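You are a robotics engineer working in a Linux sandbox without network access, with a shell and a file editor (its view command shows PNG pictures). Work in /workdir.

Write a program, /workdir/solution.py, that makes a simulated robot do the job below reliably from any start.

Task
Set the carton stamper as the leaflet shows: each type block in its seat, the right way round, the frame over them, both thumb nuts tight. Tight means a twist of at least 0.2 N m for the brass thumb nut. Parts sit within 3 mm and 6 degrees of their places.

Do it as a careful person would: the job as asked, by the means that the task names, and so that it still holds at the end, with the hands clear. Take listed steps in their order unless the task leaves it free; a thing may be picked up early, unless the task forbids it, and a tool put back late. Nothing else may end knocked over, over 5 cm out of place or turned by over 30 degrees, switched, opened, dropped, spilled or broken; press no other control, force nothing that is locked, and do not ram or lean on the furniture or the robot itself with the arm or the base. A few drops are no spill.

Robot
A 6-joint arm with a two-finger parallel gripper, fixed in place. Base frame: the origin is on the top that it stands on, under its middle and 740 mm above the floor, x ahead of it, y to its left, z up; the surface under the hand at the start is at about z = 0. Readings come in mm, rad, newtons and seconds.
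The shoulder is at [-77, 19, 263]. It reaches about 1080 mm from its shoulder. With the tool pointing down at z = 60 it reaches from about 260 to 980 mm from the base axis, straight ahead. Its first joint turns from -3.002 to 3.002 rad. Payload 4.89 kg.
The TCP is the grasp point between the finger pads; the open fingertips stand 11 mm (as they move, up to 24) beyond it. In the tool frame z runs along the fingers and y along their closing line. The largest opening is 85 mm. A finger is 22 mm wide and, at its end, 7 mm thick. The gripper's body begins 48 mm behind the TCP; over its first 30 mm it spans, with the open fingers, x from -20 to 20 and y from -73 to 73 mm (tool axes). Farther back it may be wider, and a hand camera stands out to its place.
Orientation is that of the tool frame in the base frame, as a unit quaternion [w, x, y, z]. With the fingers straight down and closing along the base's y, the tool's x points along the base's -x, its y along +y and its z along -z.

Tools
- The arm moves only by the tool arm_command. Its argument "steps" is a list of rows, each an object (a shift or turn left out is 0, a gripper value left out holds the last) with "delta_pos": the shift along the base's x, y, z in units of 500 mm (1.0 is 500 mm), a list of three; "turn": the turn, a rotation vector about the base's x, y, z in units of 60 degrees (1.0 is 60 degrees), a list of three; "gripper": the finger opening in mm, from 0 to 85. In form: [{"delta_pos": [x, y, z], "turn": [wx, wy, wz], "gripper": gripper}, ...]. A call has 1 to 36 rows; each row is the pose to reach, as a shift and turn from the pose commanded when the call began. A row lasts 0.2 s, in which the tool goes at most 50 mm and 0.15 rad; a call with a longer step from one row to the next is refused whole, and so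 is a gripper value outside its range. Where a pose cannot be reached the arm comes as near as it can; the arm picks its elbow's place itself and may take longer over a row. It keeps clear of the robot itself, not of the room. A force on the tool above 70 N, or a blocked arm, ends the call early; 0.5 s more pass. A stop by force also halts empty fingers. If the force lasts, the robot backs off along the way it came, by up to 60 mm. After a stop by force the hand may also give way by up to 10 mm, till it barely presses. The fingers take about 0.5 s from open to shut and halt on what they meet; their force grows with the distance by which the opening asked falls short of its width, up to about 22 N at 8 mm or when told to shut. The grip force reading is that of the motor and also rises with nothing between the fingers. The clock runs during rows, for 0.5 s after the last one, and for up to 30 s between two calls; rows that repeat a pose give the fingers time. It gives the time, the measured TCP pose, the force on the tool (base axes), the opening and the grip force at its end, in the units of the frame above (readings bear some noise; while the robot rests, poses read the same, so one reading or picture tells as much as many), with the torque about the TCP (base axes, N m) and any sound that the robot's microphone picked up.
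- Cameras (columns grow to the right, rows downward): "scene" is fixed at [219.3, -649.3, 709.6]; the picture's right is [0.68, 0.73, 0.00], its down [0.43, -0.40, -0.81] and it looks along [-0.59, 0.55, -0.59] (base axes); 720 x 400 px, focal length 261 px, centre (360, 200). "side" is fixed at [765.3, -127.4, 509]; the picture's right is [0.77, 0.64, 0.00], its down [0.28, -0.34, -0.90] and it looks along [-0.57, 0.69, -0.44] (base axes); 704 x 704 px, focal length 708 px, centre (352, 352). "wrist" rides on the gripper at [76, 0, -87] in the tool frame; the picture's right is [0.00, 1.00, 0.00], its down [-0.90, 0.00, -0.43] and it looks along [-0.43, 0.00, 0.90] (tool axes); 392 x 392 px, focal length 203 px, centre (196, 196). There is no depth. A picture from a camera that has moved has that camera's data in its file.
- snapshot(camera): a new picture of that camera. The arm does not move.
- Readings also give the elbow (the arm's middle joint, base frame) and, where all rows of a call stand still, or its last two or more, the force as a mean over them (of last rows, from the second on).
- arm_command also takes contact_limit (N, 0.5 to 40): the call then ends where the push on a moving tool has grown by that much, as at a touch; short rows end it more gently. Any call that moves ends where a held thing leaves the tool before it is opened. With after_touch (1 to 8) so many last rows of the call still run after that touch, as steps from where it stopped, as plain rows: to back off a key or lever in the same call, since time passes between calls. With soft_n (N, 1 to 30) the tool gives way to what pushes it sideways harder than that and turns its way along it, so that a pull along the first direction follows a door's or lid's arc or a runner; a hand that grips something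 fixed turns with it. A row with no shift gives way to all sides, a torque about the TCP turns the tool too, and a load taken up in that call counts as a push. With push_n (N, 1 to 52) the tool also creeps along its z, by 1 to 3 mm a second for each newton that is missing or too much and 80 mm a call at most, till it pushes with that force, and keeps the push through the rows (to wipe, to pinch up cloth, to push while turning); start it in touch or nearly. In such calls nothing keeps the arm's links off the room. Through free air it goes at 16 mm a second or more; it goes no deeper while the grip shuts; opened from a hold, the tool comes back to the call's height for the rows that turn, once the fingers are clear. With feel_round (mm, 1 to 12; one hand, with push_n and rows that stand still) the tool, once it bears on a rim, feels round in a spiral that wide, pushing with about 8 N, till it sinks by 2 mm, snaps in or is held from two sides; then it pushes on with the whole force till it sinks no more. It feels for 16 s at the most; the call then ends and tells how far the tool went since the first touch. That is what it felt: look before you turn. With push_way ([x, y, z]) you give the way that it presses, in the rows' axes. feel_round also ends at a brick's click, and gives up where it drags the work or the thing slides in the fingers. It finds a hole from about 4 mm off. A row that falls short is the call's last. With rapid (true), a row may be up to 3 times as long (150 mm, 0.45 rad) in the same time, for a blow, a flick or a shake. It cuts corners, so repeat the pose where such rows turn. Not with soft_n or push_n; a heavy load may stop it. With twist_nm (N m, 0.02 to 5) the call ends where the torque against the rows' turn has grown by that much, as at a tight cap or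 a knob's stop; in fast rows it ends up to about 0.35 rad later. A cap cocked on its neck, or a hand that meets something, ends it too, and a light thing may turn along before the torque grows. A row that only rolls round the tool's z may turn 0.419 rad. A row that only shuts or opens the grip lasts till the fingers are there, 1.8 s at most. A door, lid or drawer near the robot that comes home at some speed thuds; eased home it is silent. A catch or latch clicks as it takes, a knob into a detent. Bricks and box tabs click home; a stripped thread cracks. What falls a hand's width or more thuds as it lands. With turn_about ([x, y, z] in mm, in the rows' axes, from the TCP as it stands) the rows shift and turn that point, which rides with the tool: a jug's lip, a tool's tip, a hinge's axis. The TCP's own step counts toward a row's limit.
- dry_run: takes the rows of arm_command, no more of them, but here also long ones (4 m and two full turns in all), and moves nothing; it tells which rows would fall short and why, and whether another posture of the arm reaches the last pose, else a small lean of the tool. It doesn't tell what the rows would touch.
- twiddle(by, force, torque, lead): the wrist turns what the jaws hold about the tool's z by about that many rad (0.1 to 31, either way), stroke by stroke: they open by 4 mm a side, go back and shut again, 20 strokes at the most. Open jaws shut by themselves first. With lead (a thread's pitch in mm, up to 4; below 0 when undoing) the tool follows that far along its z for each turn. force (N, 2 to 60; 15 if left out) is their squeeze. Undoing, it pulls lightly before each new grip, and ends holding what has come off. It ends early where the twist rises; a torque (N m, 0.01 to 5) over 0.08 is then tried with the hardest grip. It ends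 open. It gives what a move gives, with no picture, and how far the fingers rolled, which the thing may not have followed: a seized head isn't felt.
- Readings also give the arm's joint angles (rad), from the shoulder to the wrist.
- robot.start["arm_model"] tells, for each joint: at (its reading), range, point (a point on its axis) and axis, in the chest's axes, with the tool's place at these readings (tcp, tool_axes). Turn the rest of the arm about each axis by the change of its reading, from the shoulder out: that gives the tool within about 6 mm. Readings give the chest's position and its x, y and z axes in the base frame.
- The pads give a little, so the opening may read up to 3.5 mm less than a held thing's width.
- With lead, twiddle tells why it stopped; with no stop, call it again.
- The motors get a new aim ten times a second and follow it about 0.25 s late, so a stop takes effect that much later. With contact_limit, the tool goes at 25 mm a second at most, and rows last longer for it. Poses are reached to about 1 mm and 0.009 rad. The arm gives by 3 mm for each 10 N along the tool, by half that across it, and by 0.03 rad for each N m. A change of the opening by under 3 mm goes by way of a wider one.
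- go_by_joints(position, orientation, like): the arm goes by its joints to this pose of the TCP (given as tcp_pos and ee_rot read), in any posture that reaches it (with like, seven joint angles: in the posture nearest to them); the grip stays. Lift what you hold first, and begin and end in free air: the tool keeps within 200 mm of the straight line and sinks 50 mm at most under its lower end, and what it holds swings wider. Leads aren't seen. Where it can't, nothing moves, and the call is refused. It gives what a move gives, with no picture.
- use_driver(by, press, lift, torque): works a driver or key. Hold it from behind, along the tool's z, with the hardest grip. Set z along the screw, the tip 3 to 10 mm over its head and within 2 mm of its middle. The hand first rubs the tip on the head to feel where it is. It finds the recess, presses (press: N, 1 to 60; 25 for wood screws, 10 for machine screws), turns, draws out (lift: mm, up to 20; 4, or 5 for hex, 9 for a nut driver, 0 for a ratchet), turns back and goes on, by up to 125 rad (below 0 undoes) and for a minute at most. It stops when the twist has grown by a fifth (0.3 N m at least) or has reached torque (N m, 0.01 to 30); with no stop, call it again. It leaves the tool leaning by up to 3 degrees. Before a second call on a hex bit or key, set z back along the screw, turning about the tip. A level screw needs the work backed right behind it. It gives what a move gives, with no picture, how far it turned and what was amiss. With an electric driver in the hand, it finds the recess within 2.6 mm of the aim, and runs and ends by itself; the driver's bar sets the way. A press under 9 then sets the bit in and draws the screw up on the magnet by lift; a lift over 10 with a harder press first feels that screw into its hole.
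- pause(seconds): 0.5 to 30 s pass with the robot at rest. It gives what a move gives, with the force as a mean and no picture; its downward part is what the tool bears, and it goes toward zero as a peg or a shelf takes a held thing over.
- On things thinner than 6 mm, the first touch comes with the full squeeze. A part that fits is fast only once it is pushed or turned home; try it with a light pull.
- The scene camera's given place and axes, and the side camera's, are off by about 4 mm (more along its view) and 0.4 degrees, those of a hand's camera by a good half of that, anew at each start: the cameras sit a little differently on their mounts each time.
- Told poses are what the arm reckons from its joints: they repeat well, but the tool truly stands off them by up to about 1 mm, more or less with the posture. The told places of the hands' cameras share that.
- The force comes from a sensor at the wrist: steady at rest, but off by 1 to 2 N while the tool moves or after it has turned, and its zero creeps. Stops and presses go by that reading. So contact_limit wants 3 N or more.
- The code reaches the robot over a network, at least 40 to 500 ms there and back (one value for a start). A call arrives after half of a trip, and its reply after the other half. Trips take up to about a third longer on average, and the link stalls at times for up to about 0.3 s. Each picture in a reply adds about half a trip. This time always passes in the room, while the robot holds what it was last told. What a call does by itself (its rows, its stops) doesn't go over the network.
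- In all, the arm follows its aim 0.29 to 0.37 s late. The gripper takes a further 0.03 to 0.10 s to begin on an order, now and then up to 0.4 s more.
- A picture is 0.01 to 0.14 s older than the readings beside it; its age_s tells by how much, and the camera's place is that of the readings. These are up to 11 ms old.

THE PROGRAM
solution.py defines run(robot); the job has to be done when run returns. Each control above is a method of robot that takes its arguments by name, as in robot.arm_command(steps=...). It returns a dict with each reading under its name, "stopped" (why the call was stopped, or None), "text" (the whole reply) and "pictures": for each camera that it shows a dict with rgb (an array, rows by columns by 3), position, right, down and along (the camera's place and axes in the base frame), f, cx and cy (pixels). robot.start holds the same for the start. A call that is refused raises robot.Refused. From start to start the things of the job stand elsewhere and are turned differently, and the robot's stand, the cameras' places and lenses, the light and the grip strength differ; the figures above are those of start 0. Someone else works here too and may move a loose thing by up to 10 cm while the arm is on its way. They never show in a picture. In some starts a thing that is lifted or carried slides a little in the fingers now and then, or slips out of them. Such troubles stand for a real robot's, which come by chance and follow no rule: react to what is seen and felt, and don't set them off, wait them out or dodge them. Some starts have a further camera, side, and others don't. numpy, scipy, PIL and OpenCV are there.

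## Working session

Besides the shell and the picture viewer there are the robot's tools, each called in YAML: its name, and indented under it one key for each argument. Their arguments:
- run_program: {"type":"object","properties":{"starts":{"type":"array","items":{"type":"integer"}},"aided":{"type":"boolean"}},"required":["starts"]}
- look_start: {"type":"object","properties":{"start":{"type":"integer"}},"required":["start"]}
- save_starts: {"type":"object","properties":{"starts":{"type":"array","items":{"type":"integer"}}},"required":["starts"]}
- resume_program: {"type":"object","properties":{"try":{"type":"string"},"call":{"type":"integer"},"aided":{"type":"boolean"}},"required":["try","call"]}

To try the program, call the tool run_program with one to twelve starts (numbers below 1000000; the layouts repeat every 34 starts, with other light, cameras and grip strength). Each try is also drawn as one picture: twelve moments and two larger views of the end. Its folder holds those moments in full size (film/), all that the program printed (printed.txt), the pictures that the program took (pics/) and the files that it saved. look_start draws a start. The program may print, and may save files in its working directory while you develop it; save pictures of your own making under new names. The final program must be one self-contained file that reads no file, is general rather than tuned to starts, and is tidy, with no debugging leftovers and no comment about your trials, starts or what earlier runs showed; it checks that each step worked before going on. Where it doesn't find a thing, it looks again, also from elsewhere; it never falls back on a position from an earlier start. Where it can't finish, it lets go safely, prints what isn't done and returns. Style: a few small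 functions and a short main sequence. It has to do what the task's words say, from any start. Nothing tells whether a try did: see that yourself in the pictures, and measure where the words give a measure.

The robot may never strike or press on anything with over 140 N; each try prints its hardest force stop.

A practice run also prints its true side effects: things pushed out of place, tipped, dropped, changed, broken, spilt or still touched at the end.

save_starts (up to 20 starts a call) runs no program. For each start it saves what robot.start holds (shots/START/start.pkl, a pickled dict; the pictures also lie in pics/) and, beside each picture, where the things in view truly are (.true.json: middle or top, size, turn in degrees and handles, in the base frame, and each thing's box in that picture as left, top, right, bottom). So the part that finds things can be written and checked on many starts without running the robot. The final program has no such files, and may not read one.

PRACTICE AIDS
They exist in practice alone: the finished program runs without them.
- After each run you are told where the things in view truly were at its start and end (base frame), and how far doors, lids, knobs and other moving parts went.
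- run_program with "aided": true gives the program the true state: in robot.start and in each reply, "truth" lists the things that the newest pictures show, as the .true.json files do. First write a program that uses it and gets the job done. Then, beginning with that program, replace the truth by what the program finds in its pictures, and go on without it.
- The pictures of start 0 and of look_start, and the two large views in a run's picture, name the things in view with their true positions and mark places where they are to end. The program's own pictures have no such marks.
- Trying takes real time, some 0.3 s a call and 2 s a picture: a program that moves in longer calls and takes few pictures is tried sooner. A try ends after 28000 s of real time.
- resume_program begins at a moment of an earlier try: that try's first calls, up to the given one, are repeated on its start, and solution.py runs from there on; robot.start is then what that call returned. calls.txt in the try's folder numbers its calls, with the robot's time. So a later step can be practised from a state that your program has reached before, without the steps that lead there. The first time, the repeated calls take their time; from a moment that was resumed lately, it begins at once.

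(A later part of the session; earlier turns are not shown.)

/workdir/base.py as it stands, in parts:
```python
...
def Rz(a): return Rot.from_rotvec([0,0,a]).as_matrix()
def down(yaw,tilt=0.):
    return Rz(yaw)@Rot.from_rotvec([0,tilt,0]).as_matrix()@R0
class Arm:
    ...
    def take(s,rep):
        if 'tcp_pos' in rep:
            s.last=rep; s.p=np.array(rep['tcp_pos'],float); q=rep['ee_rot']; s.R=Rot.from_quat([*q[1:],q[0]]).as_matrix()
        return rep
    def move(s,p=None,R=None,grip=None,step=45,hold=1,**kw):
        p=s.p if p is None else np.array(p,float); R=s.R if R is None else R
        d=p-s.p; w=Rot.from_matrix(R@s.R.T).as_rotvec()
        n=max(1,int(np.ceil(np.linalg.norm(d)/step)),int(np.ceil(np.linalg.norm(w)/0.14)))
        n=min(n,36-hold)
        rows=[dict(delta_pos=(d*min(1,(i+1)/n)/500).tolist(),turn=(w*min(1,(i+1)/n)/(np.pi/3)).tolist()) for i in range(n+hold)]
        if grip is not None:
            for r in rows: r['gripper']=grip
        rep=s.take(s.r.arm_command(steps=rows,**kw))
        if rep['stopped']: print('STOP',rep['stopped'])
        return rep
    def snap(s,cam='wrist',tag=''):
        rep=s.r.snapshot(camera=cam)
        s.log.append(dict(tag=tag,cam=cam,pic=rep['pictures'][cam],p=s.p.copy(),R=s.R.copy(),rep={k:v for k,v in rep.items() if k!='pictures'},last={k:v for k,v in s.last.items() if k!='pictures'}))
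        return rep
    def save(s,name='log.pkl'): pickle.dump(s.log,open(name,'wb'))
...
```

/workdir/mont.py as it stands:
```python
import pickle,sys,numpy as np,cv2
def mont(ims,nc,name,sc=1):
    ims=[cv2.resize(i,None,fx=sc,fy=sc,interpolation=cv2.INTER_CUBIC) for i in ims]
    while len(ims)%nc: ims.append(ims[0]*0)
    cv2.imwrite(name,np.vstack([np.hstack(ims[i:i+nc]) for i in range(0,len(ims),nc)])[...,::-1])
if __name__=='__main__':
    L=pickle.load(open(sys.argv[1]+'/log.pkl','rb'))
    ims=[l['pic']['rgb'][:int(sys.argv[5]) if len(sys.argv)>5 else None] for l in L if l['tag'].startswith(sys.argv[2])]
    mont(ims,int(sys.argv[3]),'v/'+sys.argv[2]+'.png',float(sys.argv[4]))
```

run_program:
  starts: [0]
  aided: true

```text
start 0: the program ran to its end; ended at 41 s after 268 calls; force stops 0; side effects: none; picture: runs/007_start0/film.png
truly, at the start (base frame, mm): steel stamp plate middle [235.0, 474.0, 19.0], turned 162.0 degrees; arrows block middle [124.0, 736.0, 21.0], turned 90.0 degrees; letter t block middle [256.0, 664.0, 21.0], turned 90.0 degrees; letter o block middle [198.0, 614.0, 21.0], turned 3.0 degrees; letter l block middle [190.0, 760.0, 21.0], turned 90.0 degrees; figure five block middle [445.0, 610.0, 16.0], turned 66.0 degrees; figure three block middle [190.0, 712.0, 21.0], turned 90.0 degrees; figure seven block middle [422.0, 713.0, 16.0], turned -7.0 degrees; figure two block middle [124.0, 616.0, 21.0], turned 90.0 degrees; figure four block middle [256.0, 712.0, 21.0], turned 90.0 degrees; silver clamping frame middle [164.0, 211.0, 27.0], turned 89.0 degrees; brass thumb nut middle [306.0, 205.0, 8.0], turned -60.0 degrees; brass thumb nut middle [351.0, 342.0, 7.0], turned 53.0 degrees; carton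 stamper leaflet middle [-59.0, 476.0, 133.0], turned 91.0 degrees; figure one block middle [190.0, 664.0, 21.0], turned 90.0 degrees
truly, at the end (base frame, mm): steel stamp plate middle [235.0, 474.0, 19.0], turned 162.0 degrees; arrows block middle [124.0, 736.0, 21.0], turned 90.0 degrees; letter t block middle [256.0, 664.0, 21.0], turned 90.0 degrees; letter o block middle [198.0, 614.0, 21.0], turned 3.0 degrees; letter l block middle [190.0, 760.0, 21.0], turned 90.0 degrees; figure five block middle [445.0, 610.0, 16.0], turned 66.0 degrees; figure three block middle [190.0, 712.0, 21.0], turned 90.0 degrees; figure seven block middle [422.0, 713.0, 16.0], turned -7.0 degrees; figure two block middle [124.0, 616.0, 21.0], turned 90.0 degrees; figure four block middle [256.0, 712.0, 21.0], turned 90.0 degrees; silver clamping frame middle [164.0, 211.0, 27.0], turned 89.0 degrees; brass thumb nut middle [306.0, 205.0, 8.0], turned -60.0 degrees; brass thumb nut middle [351.0, 342.0, 7.0], turned 53.0 degrees
 [26.0, 36.0, 31.0], 'yaw': 3.0, 'tilt': 0, 'foot_top_z': [5.0, 36.0]}, {'name': 'letter l block', 'centre': [190.0, 760.0, 21.0], 'size': [26.0, 36.0, 31.0], 'yaw': 90.0, 'tilt': 0, 'foot_top_z': [5.0, 36.0]}, {'name': 'figure five block', 'centre': [445.0, 610.0, 16.0], 'size': [26.0, 36.0, 31.0], 'yaw': 66.0, 'tilt': 0, 'foot_top_z': [0.0, 31.0]}, {'name': 'figure three block', 'centre': [190.0, 712.0, 21.0], 'size': [26.0, 36.0, 31.0], 'yaw': 90.0, 'tilt': 0, 'foot_top_z': [5.0, 36.0]}, {'name': 'figure seven block', 'centre': [422.0, 713.0, 16.0], 'size': [26.0, 36.0, 31.0], 'yaw': -7.0, 'tilt': 0, 'foot_top_z': [0.0, 31.0]}, {'name': 'figure two block', 'centre': [124.0, 616.0, 21.0], 'size': [26.0, 36.0, 31.0], 'yaw': 90.0, 'tilt': 0, 'foot_top_z':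 [5.0, 36.0]}, {'name': 'figure four block', 'centre': [256.0, 712.0, 21.0], 'size': [26.0, 36.0, 31.0], 'yaw': 90.0, 'tilt': 0, 'foot_top_z': [5.0, 36.0]}, {'name': 'silver clamping frame', 'centre': [164.0, 211.0, 27.0], 'size': [206.0, 108.0, 17.0], 'yaw': 89.0, 'tilt': 0, 'foot_top_z': [18.0, 35.0]}, {'name': 'brass thumb nut', 'centre': [306.0, 205.0, 8.0], 'size': [26.0, 26.0, 13.0], 'yaw': -60.0, 'tilt': 16, 'foot_top_z': [-3.0, 19.0]}, {'name': 'brass thumb nut', 'centre': [351.0, 342.0, 7.0], 'size': [26.0, 26.0, 13.0], 'yaw': 53.0, 'tilt': 0, 'foot_top_z': [0.0, 13.0]}, {'name': 'wooden parts board', 'centre': [202.0, 210.0, 9.0], 'size': [212.0, 190.0, 18.0], 'yaw': 89.0, 'tilt': 0, 'foot_top_z': [0.0, 18.0]}, {'name': 'figure one block', 'centre': [190.0, 664.0, 21.0], 'size': [26.0, 36.0, 31.0], 'yaw': 90.0, 'tilt': 0, 'foot_top_z': [5.0, 36.0]}, {'name': 'carton stamper leaflet', 'centre': [-59.0, 476.0, 133.0], 'size': [420.0, 193.0, 265.0], 'yaw': 91.0, 'tilt': 0, 'foot_top_z': [0.0, 265.0]}], 'pictures': {}}
-90 0
   100 XXXXXXX
   150 XXXXXX.
   190 XXXXX..
   210 XXXX...
   230 XX.....
-90 15
   100 XXXXXXX
   150 XXXXXXX
   190 XXXXXXX
   210 XXXXXX.
   230 XXXXXX.
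-90 30
   100 XXXXXXX
   150 XXXXXXX
   190 XXXXXXX
   210 XXXXXXX
   230 XXXXXXX
89 0
   100 XXXXXXX
   150 XXXXXX.
   190 XXXXX..
   210 XXXX...
   230 XX.....
89 30
   100 XX.....
   150 .......
   190 .......
   210 .......
   230 .......
0 0
   100 XXXXXXX
   150 XXXXXX.
   190 XXXXX..
   210 XXXX...
   230 XX.....
-180 0
   100 XXXXXXX
   150 XXXXXXX
   190 XXXXXXX
   210 XXXXXXX
   230 XXXXXXX
frame top 75.8
[-0.3, 0.3, 0.5] [-0.04, -0.04, 0.0]
0.0 15.6 [0.1, 0.2, 0.3]
[0.0, 0.2, 0.1] [-0.03, -0.01, -0.01] 0.0
0.0
0.0
```

```bash
cd /workdir; python3 mont.py runs/007_start0 fr 3 1.1 300; python3 mont.py runs/007_start0 s 2 1 200
```

```text
(no output)
```

View /workdir/v/s.png

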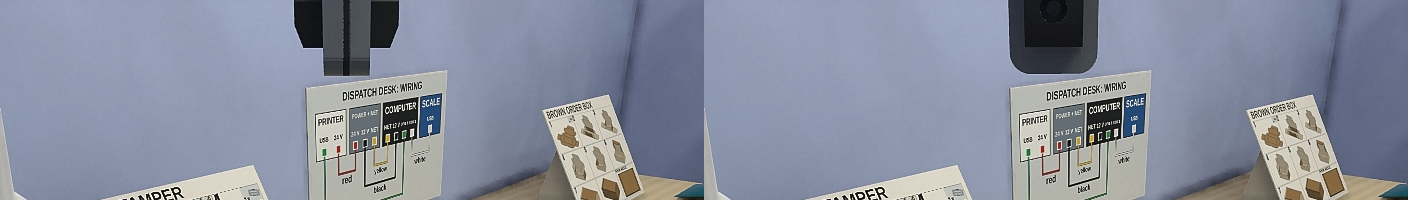

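View /workdir/v/fr.png

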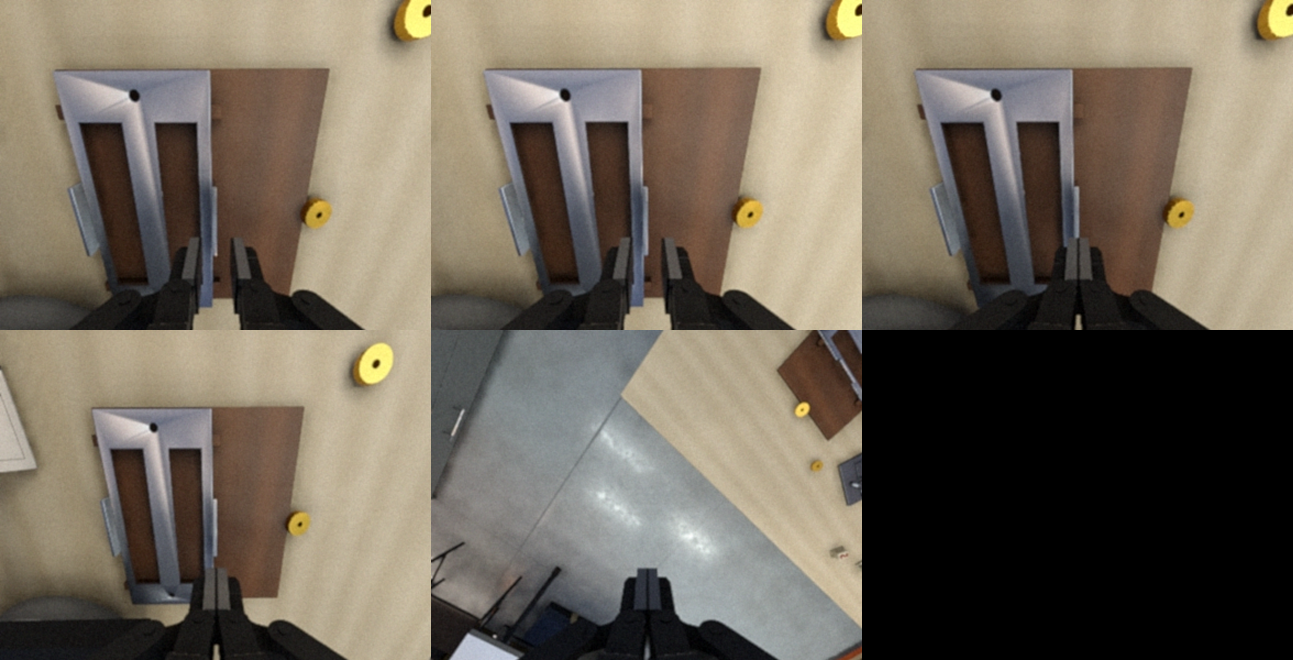

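```bash
cd /workdir; grep -o "^{'stopped.*'truth'" runs/007_start0/printed.txt | cut -c1-900; cat base.py > solution.py; cat >> solution.py <<'E'
def run(robot):
    a=Arm(robot)
    try: go(a,robot)
    finally: a.save()
def go(a,robot):
    sc=robot.start['pictures']['side']
    a.move([235,474,350])
    F=lambda x,y,z: np.array([164,211,0])+Rz(89*D)@np.array([x,y,z])
    for R,w,yo,views in ((down(-91*D,-12*D),16,-52,((-50,-12),(40,-12))),(down(-1*D,15*D),70,-52,((40,15),))):
        tip=R[:,2]*(24.3 if w<30 else 19)
        a.move(F(0,yo,100)-tip,R,grip=w)
        a.move(F(0,yo,40)-tip); a.snap(tag='fr')
        r=a.move(F(0,yo,15)-tip,step=1,contact_limit=3); print('frame top',a.p+tip)
        a.move(a.p+[0,0,1 if w<30 else 3.5]); r=a.take(robot.pause(seconds=1)); print(r['contact_force'],r['ft_torque'])
        p0=a.p.copy()
        r=a.move(grip=0,hold=0); print(r['grip_width'],r['finger_force'],r['contact_force'])
        a.move(a.p+[0,0,50],step=10);  r=a.take(robot.pause(seconds=1)); print(r['contact_force'],r['ft_torque'],r['grip_width']); a.snap(tag='fr')
        c=sc['position']+sc['along']*260+np.array([0,0,115])
        a.move([400,200,300],down(views[0][0]*D,views[0][1]*D)); 
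        for y,t in views:
            r=a.move(c,down(y*D,t*D)); a.snap('side','s'); print(r['grip_width'])
        a.snap(tag='fr')
        a.move([400,200,300],R); a.move(p0+[0,0,50]); a.move(p0,step=3,contact_limit=5); a.move(grip=w,hold=0); a.move(p0+[0,0,70])
E
```

```text
{'stopped': None, 'text': "would fall short: row 2 (row 2: the arm would meet the robot's body; short by 64.0 mm and 0.0 rad; no clear posture reaches the last pose from here; it does with the tool turned by [0.0, 0.262, 0.0] rad about the base axes)", 'would fall short': "row 2 (row 2: the arm would meet the robot's body; short by 64.0 mm and 0.0 rad; no clear posture reaches the last pose from here; it does with the tool turned by [0.0, 0.262, 0.0] rad about the base axes)", 'truth'
{'stopped': None, 'text': "would fall short: row 1, 2 (row 1: the arm would meet the robot's body; short by 65.0 mm and 0.0 rad; another posture of the arm reaches the last pose)", 'would fall short': "row 1, 2 (row 1: the arm would meet the robot's body; short by 65.0 mm and 0.0 rad; another posture of the arm reaches the last pose)", 'truth'
```

run_program:
  starts: [0]

```text
start 0: the program ran to its end; ended at 70 s after 41 calls; force stops 0; side effects: none; picture: runs/008_start0/film.png
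truly, at the start (base frame, mm): steel stamp plate middle [235.0, 474.0, 19.0], turned 162.0 degrees; arrows block middle [124.0, 736.0, 21.0], turned 90.0 degrees; letter t block middle [256.0, 664.0, 21.0], turned 90.0 degrees; letter o block middle [198.0, 614.0, 21.0], turned 3.0 degrees; letter l block middle [190.0, 760.0, 21.0], turned 90.0 degrees; figure five block middle [445.0, 610.0, 16.0], turned 66.0 degrees; figure three block middle [190.0, 712.0, 21.0], turned 90.0 degrees; figure seven block middle [422.0, 713.0, 16.0], turned -7.0 degrees; figure two block middle [124.0, 616.0, 21.0], turned 90.0 degrees; figure four block middle [256.0, 712.0, 21.0], turned 90.0 degrees; silver clamping frame middle [164.0, 211.0, 27.0], turned 89.0 degrees; brass thumb nut middle [306.0, 205.0, 8.0], turned -60.0 degrees; brass thumb nut middle [351.0, 342.0, 7.0], turned 53.0 degrees; carton stamper leaflet middle [-59.0, 476.0, 133.0], turned 91.0 degrees; figure one block middle [190.0, 664.0, 21.0], turned 90.0 degrees
truly, at the end (base frame, mm): steel stamp plate middle [235.0, 474.0, 19.0], turned 162.0 degrees; arrows block middle [124.0, 736.0, 21.0], turned 90.0 degrees; letter t block middle [256.0, 664.0, 21.0], turned 90.0 degrees; letter o block middle [198.0, 614.0, 21.0], turned 3.0 degrees; letter l block middle [190.0, 760.0, 21.0], turned 90.0 degrees; figure five block middle [445.0, 610.0, 16.0], turned 66.0 degrees; figure three block middle [190.0, 712.0, 21.0], turned 90.0 degrees; figure seven block middle [422.0, 713.0, 16.0], turned -7.0 degrees; figure two block middle [124.0, 616.0, 21.0], turned 90.0 degrees; figure four block middle [256.0, 712.0, 21.0], turned 90.0 degrees; silver clamping frame middle [175.0, 177.0, 27.0],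 turned 125.0 degrees; brass thumb nut middle [306.0, 205.0, 8.0], turned -60.0 degrees; brass thumb nut middle [351.0, 342.0, 7.0], turned 53.0 degrees; wooden parts board middle [202.0, 210.0, 9.0], turned 89.0 degrees; carton stamper leaflet middle [-59.0, 476.0, 133.0], turned 91.0 degrees
STOP stopped in row 19: the force on the tool changed by as much as was asked; the commanded pose now lies on the row's line, as far along as the tool got
frame top [216.31182601 210.3485154   24.1310133 ]
[-0.3, 0.4, 0.2] [-0.06, -0.04, 0.0]
4.0 19.2 [0.4, 0.4, 1.7]
[0.0, 0.7, -2.2] [0.04, -0.1, -0.08] 4.0
4.0
4.0
STOP stopped in row 6: the force on the tool changed by as much as was asked; the commanded pose now lies on the row's line, as far along as the tool got
STOP stopped in row 10: the force on the tool changed by as much as was asked; the commanded pose now lies on the row's line, as far along as the tool got
frame top [216.48318711 209.98582329  32.9474093 ]
[0.2, -0.6, -0.3] [0.07, 0.03, -0.04]
0.0 18.3 [0.6, 0.4, 2.1]
[-0.2, -0.2, -0.7] [0.03, 0.0, -0.03] 0.0
0.0
STOP stopped in row 18: the force on the tool changed by as much as was asked; the commanded pose now lies on the row's line, as far along as the tool got
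```

```bash
cd /workdir; python3 mont.py runs/008_start0 fr 3 1.1 330; python3 mont.py runs/008_start0 s 2 1 200
```

```text
(no output)
```

View /workdir/v/s.png

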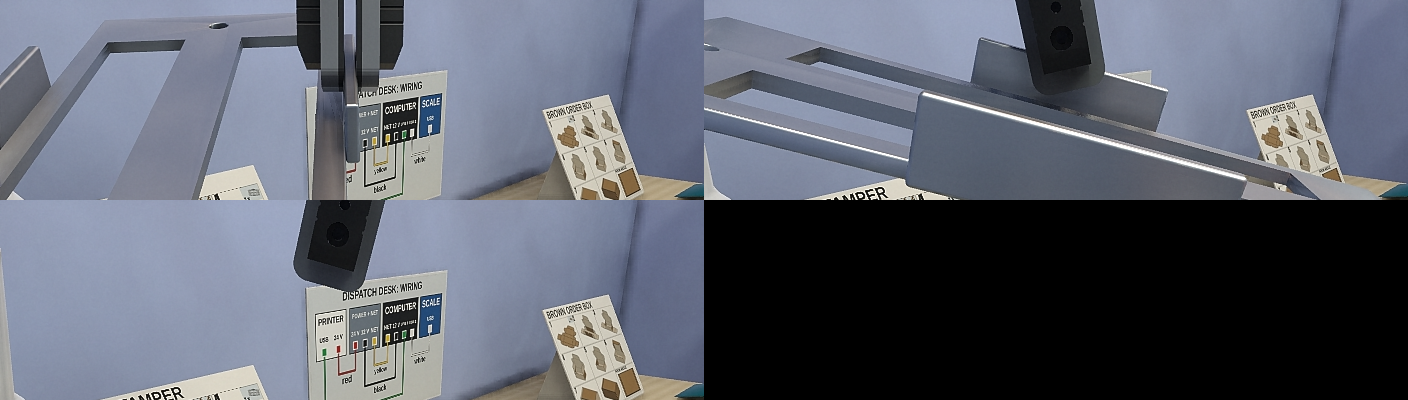

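View /workdir/v/fr.png

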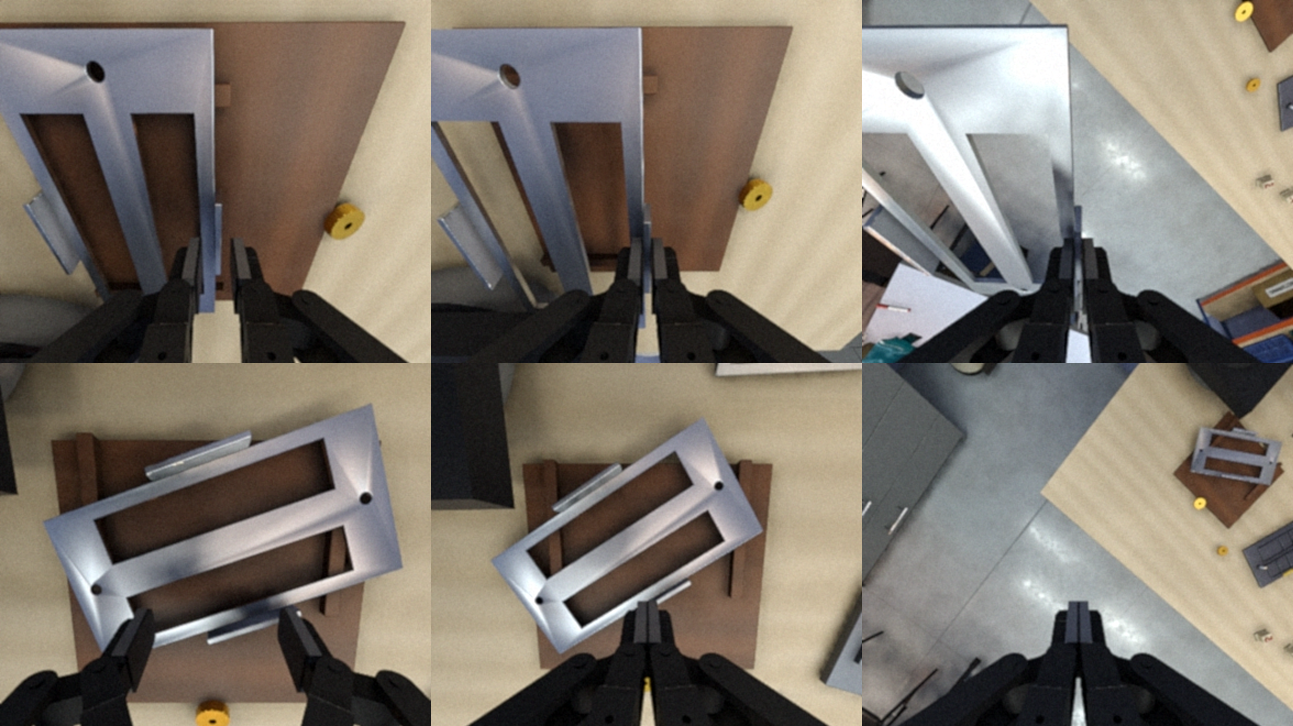

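```bash
cd /workdir; mkdir -p src; cat > src/a_geom.py <<'E'
import cv2
import numpy as np
from scipy import ndimage
from scipy.spatial.transform import Rotation

DEG = np.pi / 180


def pose(x=0.0, y=0.0, z=0.0, yaw=0.0):
    return nudge([x, y, z, 0, 0, yaw])


def nudge(six):
    """The 4 x 4 pose of a shift and a rotation vector."""
    out = np.eye(4)
    out[:3, :3] = cv2.Rodrigues(np.array(six[3:], float))[0]
    out[:3, 3] = six[:3]
    return out


def apply(place, points):
    return np.asarray(points, float) @ place[:3, :3].T + place[:3, 3]


inv = np.linalg.inv
norm = np.linalg.norm
def yaw_of(place):
    return np.arctan2(place[1, 0], place[0, 0])

def tip_reach(opening):
    return np.interp(opening, [0, 15, 28, 36, 44, 60, 85], [24, 24.3, 23.8, 23, 22, 19, 11])

class View:
    def __init__(self, picture, hand=None, opening=0.0, mount=np.eye(4)):
        self.rgb = picture["rgb"].astype(np.float32)
        self.told = np.eye(4)
        axes = np.column_stack([picture[k] for k in ("right", "down", "along")])
        self.told[:3, :3] = Rotation.from_matrix(axes).as_matrix()
        self.told[:3, 3] = picture["position"]
        self.camera = self.told @ mount
        self.focal, self.centre = picture["f"], np.array([picture["cx"], picture["cy"]]) - 0.5
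        self.hand = hand
        self.clear = np.ones(self.rgb.shape[:2], np.float32)
        if hand is not None:
            self.clear[262:] = 0
            for side in (-1, 1):
                finger = [(x, side * (opening / 2 + y), z) for x in (-13, 13) for y in (-1, 17)
                          for z in (-30, tip_reach(opening) + 1)]
                hull = cv2.convexHull(self.project(apply(hand, finger)).round().astype(np.int32))
                cv2.fillConvexPoly(self.clear, hull, 0)

    def project(self, points):
        local = apply(inv(self.camera), points)
        return self.centre + self.focal * local[..., :2] / np.maximum(local[..., 2:], 1)

    def ground(self, pixels, z):
        rays = np.insert((np.asarray(pixels) - self.centre) / self.focal, 2, 1, axis=-1) @ self.camera[:3, :3].T
        return self.camera[:3, 3] + rays * (z - self.camera[2, 3]) / np.minimum(rays[..., 2:], -1e-3)

def sample(image, pixels, how=cv2.INTER_LINEAR):
    flat = np.clip(pixels,-9,9999).reshape(-1, pixels.shape[-2], 2).astype(np.float32)
    return cv2.remap(image, flat, None, how).reshape(pixels.shape[:-1] + image.shape[2:])

def grid(half_x, half_y, step, z=0.0):
    x, y = np.meshgrid(np.arange(-half_x, half_x + step / 2, step), np.arange(half_y, -half_y - step / 2, -step))
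    return np.dstack([x, y, np.full_like(x, z, float)])
E
cat > t1.py <<'E'
exec(open('src/a_geom.py').read())
import pickle
def load(run,tag):
    out=[]
    for l in pickle.load(open(run+'/log.pkl','rb')):
        if l['tag']==tag:
            H=np.eye(4);H[:3,:3]=l['R'];H[:3,3]=l['p']
            out.append(View(l['pic'],H if l['cam']=='wrist' else None,l['last']['grip_width']))
    return out
def rect(hx,hy,top,bot,cy=0,sgn=1,step=4):
    rows=[]
    for s in (-1,1):
        rows+=[(x,cy+s*hy,top,0,s*sgn,bot) for x in np.linspace(-hx+3,hx-3,int(2*hx/step))]
        rows+=[(s*hx,cy+y,top,s*sgn,0,bot) for y in np.linspace(-hy+3,hy-3,int(2*hy/step))]
    return np.array(rows,float)
def match(v,T,M,reach):
    P=M[:,:3].copy(); N=np.c_[M[:,3:5],0*M[:,0]]
    eye=(inv(T)@v.camera)[:3,3]
    facing=((eye-P)*N).sum(1)>0
    P[facing,2]=M[facing,5]
    uv=v.project(apply(T,P)); t=v.project(apply(T,P+np.cross([0,0,1],N)))-uv; t/=norm(t,axis=1)[:,None]
    n=np.c_[-t[:,1],t[:,0]]
    s=np.arange(-reach-1,reach+1.01,.25)
    px=uv[:,None,None]+s[None,:,None,None]*n[:,None,None]+np.array([-2,-1,0,1,2])[None,None,:,None]*t[:,None,None]
    img=v.rgb@np.float32([1,0,-.6])
    prof=sample(img,px.reshape(len(P),-1,2),cv2.INTER_CUBIC).reshape(px.shape[:3]).mean(2)
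    ok=sample(v.clear,px.reshape(len(P),-1,2)).min(1)>.99
    g=ndimage.gaussian_filter1d(prof,2.5,axis=1,order=1,mode='nearest')*4
    k=g[:,1:-1].argmax(1)+1; i=np.arange(len(k)); a,b,c=g[i,k-1],g[i,k],g[i,k+1]
    off=s[k]+.25*np.clip(.5*(a-c)/(a-2*b+c-1e-9),-1,1)
    ok&=(b>6)&~facing
    return P[ok],(uv+off[:,None]*n)[ok],n[ok]
from scipy.optimize import least_squares
def calib(V,T):
    M=rect(105,62,12,0); mount=np.zeros(6)
    for reach in (8,4,3):
        ms=[match(v,T,M,reach) for v in V]
        def res(x):
            out=[]
            for v,(P,uv,n) in zip(V,ms):
                v.camera=v.told@nudge(x[3:9])
                out.append(((v.project(apply(T@pose(x[0],x[1],0,x[2]),P))-uv)*n).sum(1))
            return out
        r=least_squares(lambda x:np.concatenate(res(x)),np.r_[0,0,0,mount],loss='cauchy',f_scale=.5,x_scale=[1,1,.01,1,1,1,.01,.01,.01])
        e=res(r.x); T=T@pose(r.x[0],r.x[1],0,r.x[2]); mount=r.x[3:]
        print(T[:2,3].round(2),yaw_of(T)/DEG,mount[:3].round(2),(mount[3:]/DEG).round(2),[(len(x),round(float(np.median(abs(x))),2)) for x in e])
    return T,nudge(mount)
if __name__=='__main__':
    V=load('runs/003_start0','plate'); calib(V,pose(235,474,0,162*DEG))
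    V=load('runs/006_start0','plate'); T,mt=calib(V,pose(235,474,0,162*DEG))
    pickle.dump(mt,open('mount0.pkl','wb'))
    G=grid(110,66,.2,19)
    ims=[sample(V[i].rgb,V[i].project(apply(T,G)),cv2.INTER_CUBIC) for i in (3,5)]
    F=load('runs/004_start0','frame')[0]; F.camera=F.told@mt
    ims[1]=sample(F.rgb,F.project(apply(pose(164,211,0,89*DEG),grid(110,66,.2,22))),cv2.INTER_CUBIC)
    ims[0]*=1.5
    for im in ims:
        for x in range(-110,111,10):
            for y in range(-60,61,10): cv2.circle(im,(int((x+110)*5),int((66-y)*5)),1,(255,0,0),-1)
    cv2.imwrite('v/r.png',np.vstack(ims).clip(0,255)[...,::-1].astype(np.uint8))
E
python3 t1.py
```

```text
[235.07 474.5 ] 163.11160217545876 [-1.03 -0.48 -2.67] [-0.12  0.48 -1.18] [(166, 0.2), (145, 0.21), (127, 0.24), (124, 0.19), (125, 0.09)]
[235.08 474.5 ] 163.1221175336889 [-1.05 -0.48 -2.66] [-0.12  0.49 -1.18] [(166, 0.2), (145, 0.2), (108, 0.18), (120, 0.17), (130, 0.09)]
[235.08 474.5 ] 163.13154468923886 [-1.05 -0.5  -2.65] [-0.12  0.49 -1.19] [(164, 0.19), (125, 0.14), (108, 0.18), (121, 0.17), (131, 0.09)]
[235.01 474.59] 161.83063556113126 [-0.08  0.32 -2.66] [ 0.1  -0.1  -0.01] [(139, 0.18), (129, 0.2), (100, 0.11), (165, 0.2), (74, 0.27), (148, 0.65), (128, 0.15), (129, 0.14), (114, 0.14)]
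[235.02 474.61] 161.8122307052854 [-0.06  0.22 -2.64] [ 0.08 -0.1   0.  ] [(140, 0.16), (108, 0.14), (93, 0.11), (162, 0.2), (76, 0.26), (145, 0.49), (108, 0.13), (128, 0.13), (114, 0.15)]
[235.02 474.61] 161.81128210119022 [-0.06  0.21 -2.64] [ 0.08 -0.11  0.  ] [(142, 0.17), (108, 0.15), (92, 0.11), (143, 0.19), (76, 0.26), (145, 0.49), (108, 0.12), (128, 0.12), (114, 0.15)]
```

View /workdir/v/r.png

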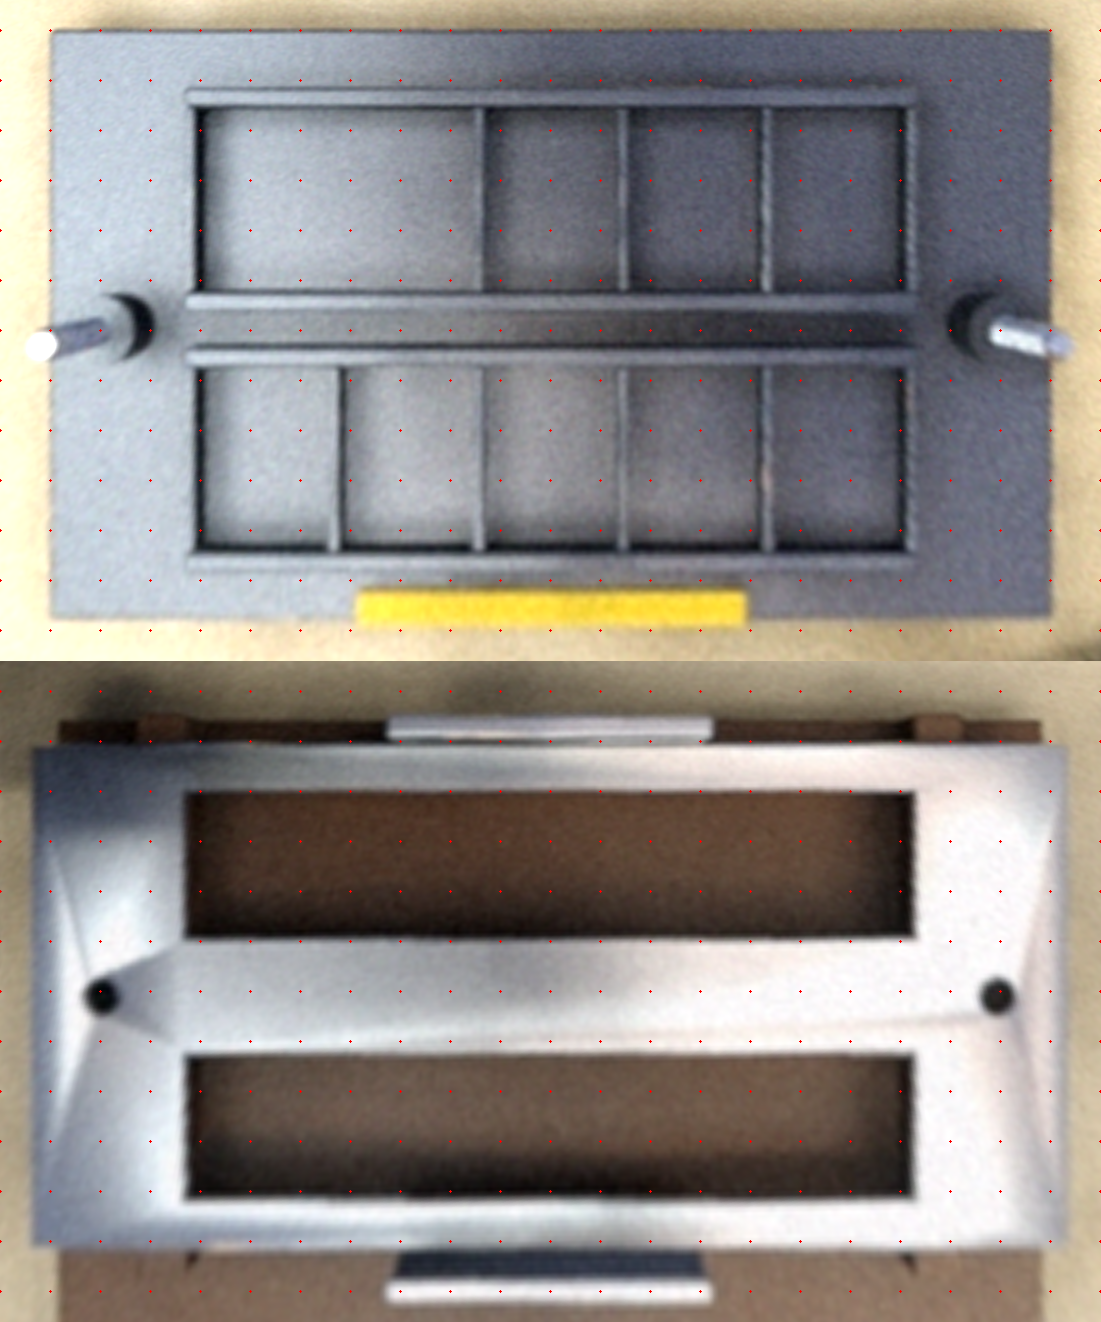

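```bash
cd /workdir; cat > t2.py <<'E'
from t1 import *
V=load('runs/006_start0','plate')+load('runs/003_start0','plate'); T,mt=calib(V,pose(235,474,0,162*DEG))
M=rect(105,62,12,0); M=M[~((M[:,1]<-61)&(abs(M[:,0])<44))]
ms=[match(v,T,M,3) for v in V]
def res(x,k):
    out=[]
    for v,(P,uv,n) in zip(V,ms):
        v.camera=v.told@nudge(x[3:9]); P=P.copy()
        P[:,0]+=x[9]*np.sign(P[:,0])*(abs(P[:,0])>104.9); P[:,1]+=x[10]*np.sign(P[:,1])*(abs(P[:,1])>61.9)
        q=(v.project(apply(T@pose(x[0],x[1],0,x[2]),P))-v.centre)/v.focal
        q=q*(1+k*x[12]+k*x[11]*(q**2).sum(1)[:,None])*v.focal+v.centre
        out.append(((q-uv)*n).sum(1))
    return out
for k in (0,1):
    r=least_squares(lambda x:np.concatenate(res(x,k)),np.zeros(13),loss='soft_l1',f_scale=.5,x_scale=[1,1,.01,1,1,1,.01,.01,.01,1,1,.01,.01])
    print(r.x.round(4),[round(float(np.median(abs(x))),2) for x in res(r.x,k)])
print(T@pose(*r.x[:2],0,r.x[2]), yaw_of(T@pose(*r.x[:2],0,r.x[2]))/DEG)
for i in range(len(V)):
    rr=least_squares(lambda y:res(r.x+np.r_[y,np.zeros(10)],1)[i],np.zeros(3),loss='soft_l1',f_scale=.5); print(i,rr.x.round(3),np.median(abs(rr.fun)).round(2))
E
python3 t2.py
cat base.py > solution.py; cat >> solution.py <<'E'
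def run(robot):
    a=Arm(robot)
    try: go(a,robot)
    finally: a.save()
def go(a,robot):
    Y=161.85
    P=lambda x,y,z: np.array([235.0,474.5,0])+Rz(Y*D)@np.array([x,y,z])
    L=lambda: np.round(Rz(-Y*D)@(a.p-P(0,26,51)),1)
    a.move([235,474,350])
    a.move([256,664,100],down(90*D),grip=38); a.move([256,664,44]); a.move(grip=0,hold=0); print(a.p); a.move([256,664,100])
    R=down(Y*D); a.move(P(0,26,100),R); a.snap(tag='b')
    for dx,dy in ((0,0),(.7,0),(1.4,0),(2.1,0),(-.7,0),(-1.4,0),(-2.1,0),(0,.7),(0,1.4),(0,2.1),(0,-.7),(0,-1.4),(0,-2.1)):
        a.move(P(dx,26+dy,62),R); l=L()
        r=a.move(P(dx,26+dy,49),R,step=1.5,contact_limit=5); print(dx,dy,l,L(),r['contact_force'],r['grip_width'])
        a.move(a.p*[1,1,0]+[0,0,62],R)
    a.snap(tag='b')
    for dx,dy in ((1.5,1.5),(-2,0),(0,2),(2,-1)):
        a.move(P(dx,26+dy,62),R); l=L()
        r=a.move(P(dx,26+dy,49),R,step=1.5,contact_limit=4); print(dx,dy,l,L(),r['contact_force'],r['time_s'])
        r=a.take(robot.arm_command(steps=[{}]*3,push_n=6,feel_round=3)); print('  ',L(),r['contact_force'],r['time_s'],r['text'].split('\n')[-1],r['stopped'],[k for k in r][9:]); a.snap(tag='b')
        a.move(a.p*[1,1,0]+[0,0,62],R)
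E
sed -i "s/if rep\['stopped'\]: print/if rep['stopped'] and 'as was asked' not in rep['stopped']: print/" base.py solution.py
```

```text
[234.98 474.61] 161.93822257853145 [-0.08  0.19 -2.64] [ 0.06 -0.06 -0.12] [(139, 0.16), (129, 0.19), (100, 0.12), (165, 0.22), (74, 0.28), (148, 0.68), (128, 0.14), (129, 0.14), (114, 0.14), (166, 0.27), (145, 0.13), (127, 0.24), (124, 0.16), (125, 0.21)]
[235.   474.62] 161.91262696857814 [-0.08  0.13 -2.62] [ 0.05 -0.07 -0.09] [(140, 0.16), (108, 0.13), (93, 0.09), (161, 0.22), (76, 0.28), (145, 0.51), (108, 0.12), (128, 0.12), (114, 0.14), (166, 0.28), (145, 0.12), (108, 0.19), (120, 0.15), (130, 0.22)]
[235.   474.63] 161.91410056182437 [-0.08  0.13 -2.62] [ 0.05 -0.07 -0.09] [(142, 0.16), (108, 0.14), (92, 0.09), (143, 0.21), (76, 0.28), (144, 0.51), (108, 0.11), (128, 0.12), (114, 0.14), (163, 0.26), (125, 0.07), (108, 0.19), (121, 0.15), (131, 0.22)]
[ 4.6000e-03 -5.7000e-03  0.0000e+00 -9.1900e-02  1.9000e-01 -2.6284e+00
  1.3000e-03 -1.1000e-03 -1.7000e-03  4.1200e-02  2.0000e-03  0.0000e+00
  0.0000e+00] [0.17, 0.14, 0.1, 0.23, 0.2, 0.53, 0.09, 0.13, 0.1, 0.22, 0.08, 0.16, 0.14, 0.21]
[ 4.4000e-03 -5.1000e-03  0.0000e+00 -9.0800e-02  1.8560e-01 -2.6565e+00
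  1.3000e-03 -1.1000e-03 -1.7000e-03  2.6000e-02 -5.4000e-03  1.0000e-04
  3.0000e-04] [0.17, 0.14, 0.1, 0.23, 0.2, 0.53, 0.09, 0.13, 0.1, 0.22, 0.08, 0.16, 0.14, 0.21]
[[-9.50599168e-01 -3.10421040e-01  0.00000000e+00  2.34994728e+02]
 [ 3.10421040e-01 -9.50599168e-01  0.00000000e+00  4.74632246e+02]
 [ 0.00000000e+00  0.00000000e+00  1.00000000e+00  0.00000000e+00]
 [ 0.00000000e+00  0.00000000e+00  0.00000000e+00  1.00000000e+00]] 161.91539387606463
0 [-0.075 -0.051  0.001] 0.13
1 [-0.028  0.211 -0.001] 0.12
2 [ 0.144  0.047 -0.001] 0.11
3 [ 0.014  0.081 -0.001] 0.17
4 [-0.102  1.257 -0.003] 0.18
5 [ 0.161 -0.629 -0.   ] 0.17
6 [0.078 0.041 0.   ] 0.1
7 [-0.102  0.008  0.   ] 0.11
8 [-0.029 -0.194  0.002] 0.1
9 [ 0.049  0.398 -0.001] 0.1
10 [-0.018 -0.061 -0.001] 0.1
11 [-0.173 -0.138 -0.001] 0.13
12 [-0.087  0.071  0.   ] 0.13
13 [ 0.208 -0.116  0.001] 0.1
```

run_program:
  starts: [0]

```text
start 0: the program ran to its end; ended at 117 s after 67 calls; force stops 0; side effects: type t is still touched; picture: runs/009_start0/film.png
truly, at the start (base frame, mm): steel stamp plate middle [235.0, 474.0, 19.0], turned 162.0 degrees; arrows block middle [124.0, 736.0, 21.0], turned 90.0 degrees; letter t block middle [256.0, 664.0, 21.0], turned 90.0 degrees; letter o block middle [198.0, 614.0, 21.0], turned 3.0 degrees; letter l block middle [190.0, 760.0, 21.0], turned 90.0 degrees; figure five block middle [445.0, 610.0, 16.0], turned 66.0 degrees; figure three block middle [190.0, 712.0, 21.0], turned 90.0 degrees; figure seven block middle [422.0, 713.0, 16.0], turned -7.0 degrees; figure two block middle [124.0, 616.0, 21.0], turned 90.0 degrees; figure four block middle [256.0, 712.0, 21.0], turned 90.0 degrees; silver clamping frame middle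 [164.0, 211.0, 27.0], turned 89.0 degrees; brass thumb nut middle [306.0, 205.0, 8.0], turned -60.0 degrees; brass thumb nut middle [351.0, 342.0, 7.0], turned 53.0 degrees; carton stamper leaflet middle [-59.0, 476.0, 133.0], turned 91.0 degrees; figure one block middle [190.0, 664.0, 21.0], turned 90.0 degrees
truly, at the end (base frame, mm): steel stamp plate middle [235.0, 474.0, 19.0], turned 162.0 degrees; arrows block middle [124.0, 736.0, 21.0], turned 90.0 degrees; letter t block middle [226.0, 450.0, 38.0], turned 162.0 degrees; letter o block middle [198.0, 614.0, 21.0], turned 3.0 degrees; letter l block middle [190.0, 760.0, 21.0], turned 90.0 degrees; figure five block middle [445.0, 610.0, 16.0], turned 66.0 degrees; figure three block middle [190.0, 712.0, 21.0], turned 90.0 degrees; figure seven block middle [422.0, 713.0, 16.0], turned -7.0 degrees; figure two block middle [124.0, 616.0, 21.0], turned 90.0 degrees; figure four block middle [256.0, 712.0, 21.0], turned 90.0 degrees; silver clamping frame middle [164.0, 211.0, 27.0], turned 89.0 degrees; brass thumb nut middle [306.0, 205.0, 8.0], turned -60.0 degrees; brass thumb nut middle [351.0, 342.0, 7.0], turned 53.0 degrees; figure one block middle [190.0, 664.0, 21.0], turned 90.0 degrees; wooden type tray middle [190.0, 688.0, 6.0], turned 90.0 degrees; wooden parts board middle [202.0, 210.0, 9.0], turned 89.0 degrees
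1 0 [-2.4 -0.4 10.4] [-1.3 -0.2  5.2] [-1.8, 1.9, 1.3] 26.8
0 0.7 [ 0.2  0.3 11.1] [-0.2  0.5  0.5] [-0.3, 1.1, 1.3] 26.8
0 1.4 [ 0.1  1.3 10.9] [-0.4  0.4  0.3] [-0.3, 0.4, 0.9] 26.8
0 2.1 [ 0.6  2.2 10.9] [0.  1.2 4.5] [-0.1, 0.8, 0.2] 26.8
0 -0.7 [ 0.3 -0.9 11.1] [ 0.2 -0.6  0.4] [0.0, -0.6, 0.3] 26.8
0 -1.4 [-0.1 -1.  11.4] [-0.3 -0.5  0.4] [-0.5, -1.1, 1.5] 26.8
0 -2.1 [-0.2 -1.6 11.1] [-0.  -1.9  5.7] [-0.9, -1.6, 0.5] 26.8
1.5 1.5 [ 1.7  1.5 10.8] [0.9 1.  4.5] [1.0, 0.2, 0.8] 75.2
   [-0.6  0.6  0.6] [0.0, 0.4, 1.4] 81.3 stopped in row 3: it sank and bears again, or is held from two sides; the commanded pose is now the measured one stopped in row 3: it sank and bears again, or is held from two sides; the commanded pose is now the measured one ['finger_force', 'joint angles', 'elbow', "joints allow a turn about the tool's z of", 'the tool went since the first touch', 'chest position', 'chest axes', 'stopped in row 3', 'pictures']
-2 0 [-2.1  0.4 11.5] [-1.5 -0.1  4.9] [-0.7, 0.0, 0.9] 85.5
   [0.8 0.7 0.5] [0.1, 0.7, 0.4] 92.4 stopped in row 3: it sank and bears again, or is held from two sides; the commanded pose is now the measured one stopped in row 3: it sank and bears again, or is held from two sides; the commanded pose is now the measured one ['finger_force', 'joint angles', 'elbow', "joints allow a turn about the tool's z of", 'the tool went since the first touch', 'chest position', 'chest axes', 'stopped in row 3', 'pictures']
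0 2 [-0.2  1.4 11.1] [0.3 1.6 5. ] [0.9, 1.7, 0.0] 96.8
   [ 0.7 -0.5  0.6] [1.4, -0.2, 1.2] 103.7 stopped in row 3: it sank and bears again, or is held from two sides; the commanded pose is now the measured one stopped in row 3: it sank and bears again, or is held from two sides; the commanded pose is now the measured one ['finger_force', 'joint angles', 'elbow', "joints allow a turn about the tool's z of", 'the tool went since the first touch', 'chest position', 'chest axes', 'stopped in row 3', 'pictures']
2 -1 [ 1.7 -1.2 11.5] [ 1.8 -1.5  5.7] [1.7, 0.2, 0.6] 108.0
   [ 0.8 -0.4  0.3] [1.9, 0.5, 0.4] 115.6 stopped in row 3: it sank and bears again, or is held from two sides; the commanded pose is now the measured one stopped in row 3: it sank and bears again, or is held from two sides; the commanded pose is now the measured one ['finger_force', 'joint angles', 'elbow', "joints allow a turn about the tool's z of", 'the tool went since the first touch', 'chest position', 'chest axes', 'stopped in row 3', 'pictures']
```

```bash
cd /workdir; head -8 runs/009_start0/printed.txt; cat > t3.py <<'E'
exec(open('src/a_geom.py').read())
import pickle,json,glob
ims=[]
LEAF={}
for s in list(range(38))+[68,69]:
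    for f in glob.glob(f'shots/{s}/pics/*.true.json'):
        for t in json.load(open(f))['things']:
            if 'leaflet' in t['name']: LEAF[s%34]=t
for s in range(34):
    d=pickle.load(open(f'shots/{s}/start.pkl','rb'))
    t=LEAF.get(s,dict(centre=[-80,440],yaw=90))
    T=pose(*t['centre'][:2],0,t['yaw']*DEG)@nudge([0,-96,2,62*DEG,0,0])@pose(120,60)
    best=None
    for c in ('side','scene'):
        v=View(d['pictures'][c]); uv=v.project(apply(T,grid(130,70,1)))
        area=cv2.contourArea(uv[[0,0,-1,-1],[0,-1,-1,0]].astype(np.float32))*sample(v.clear,uv).mean()**4
        if best is None or area>best[0]: best=(area,sample(v.rgb,uv,cv2.INTER_CUBIC))
    ims.append(best[1].clip(0,255).astype(np.uint8))
from mont import mont
mont(ims,6,'v/l.png')
E
python3 t3.py
```

```text
[256.2 664.   44.4]
0 0 [ 0.1 -0.3 11.2] [ 0.  -0.3  0.5] [-0.3, -0.3, 0.3] 26.8
0.7 0 [ 0.  -0.1 11.8] [0.3 0.2 0.5] [0.5, 0.4, 0.6] 26.8
1.4 0 [ 1.5  0.1 10.9] [ 0.4 -0.2  0.4] [0.7, 0.1, 1.0] 26.8
2.1 0 [ 2.3  0.1 10.9] [ 0.8 -0.4  4. ] [1.1, -1.5, -0.5] 26.8
-0.7 0 [-0.4  0.3 11.2] [-0.3  0.1  0.4] [-0.2, 0.6, 0.9] 26.8
-1.4 0 [-1.7 -0.2 11.1] [-1.   0.3  4.6] [-1.3, 0.2, -0.6] 26.8
-2.1 0 [-2.4 -0.4 10.4] [-1.3 -0.2  5.2] [-1.8, 1.9, 1.3] 26.8
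```

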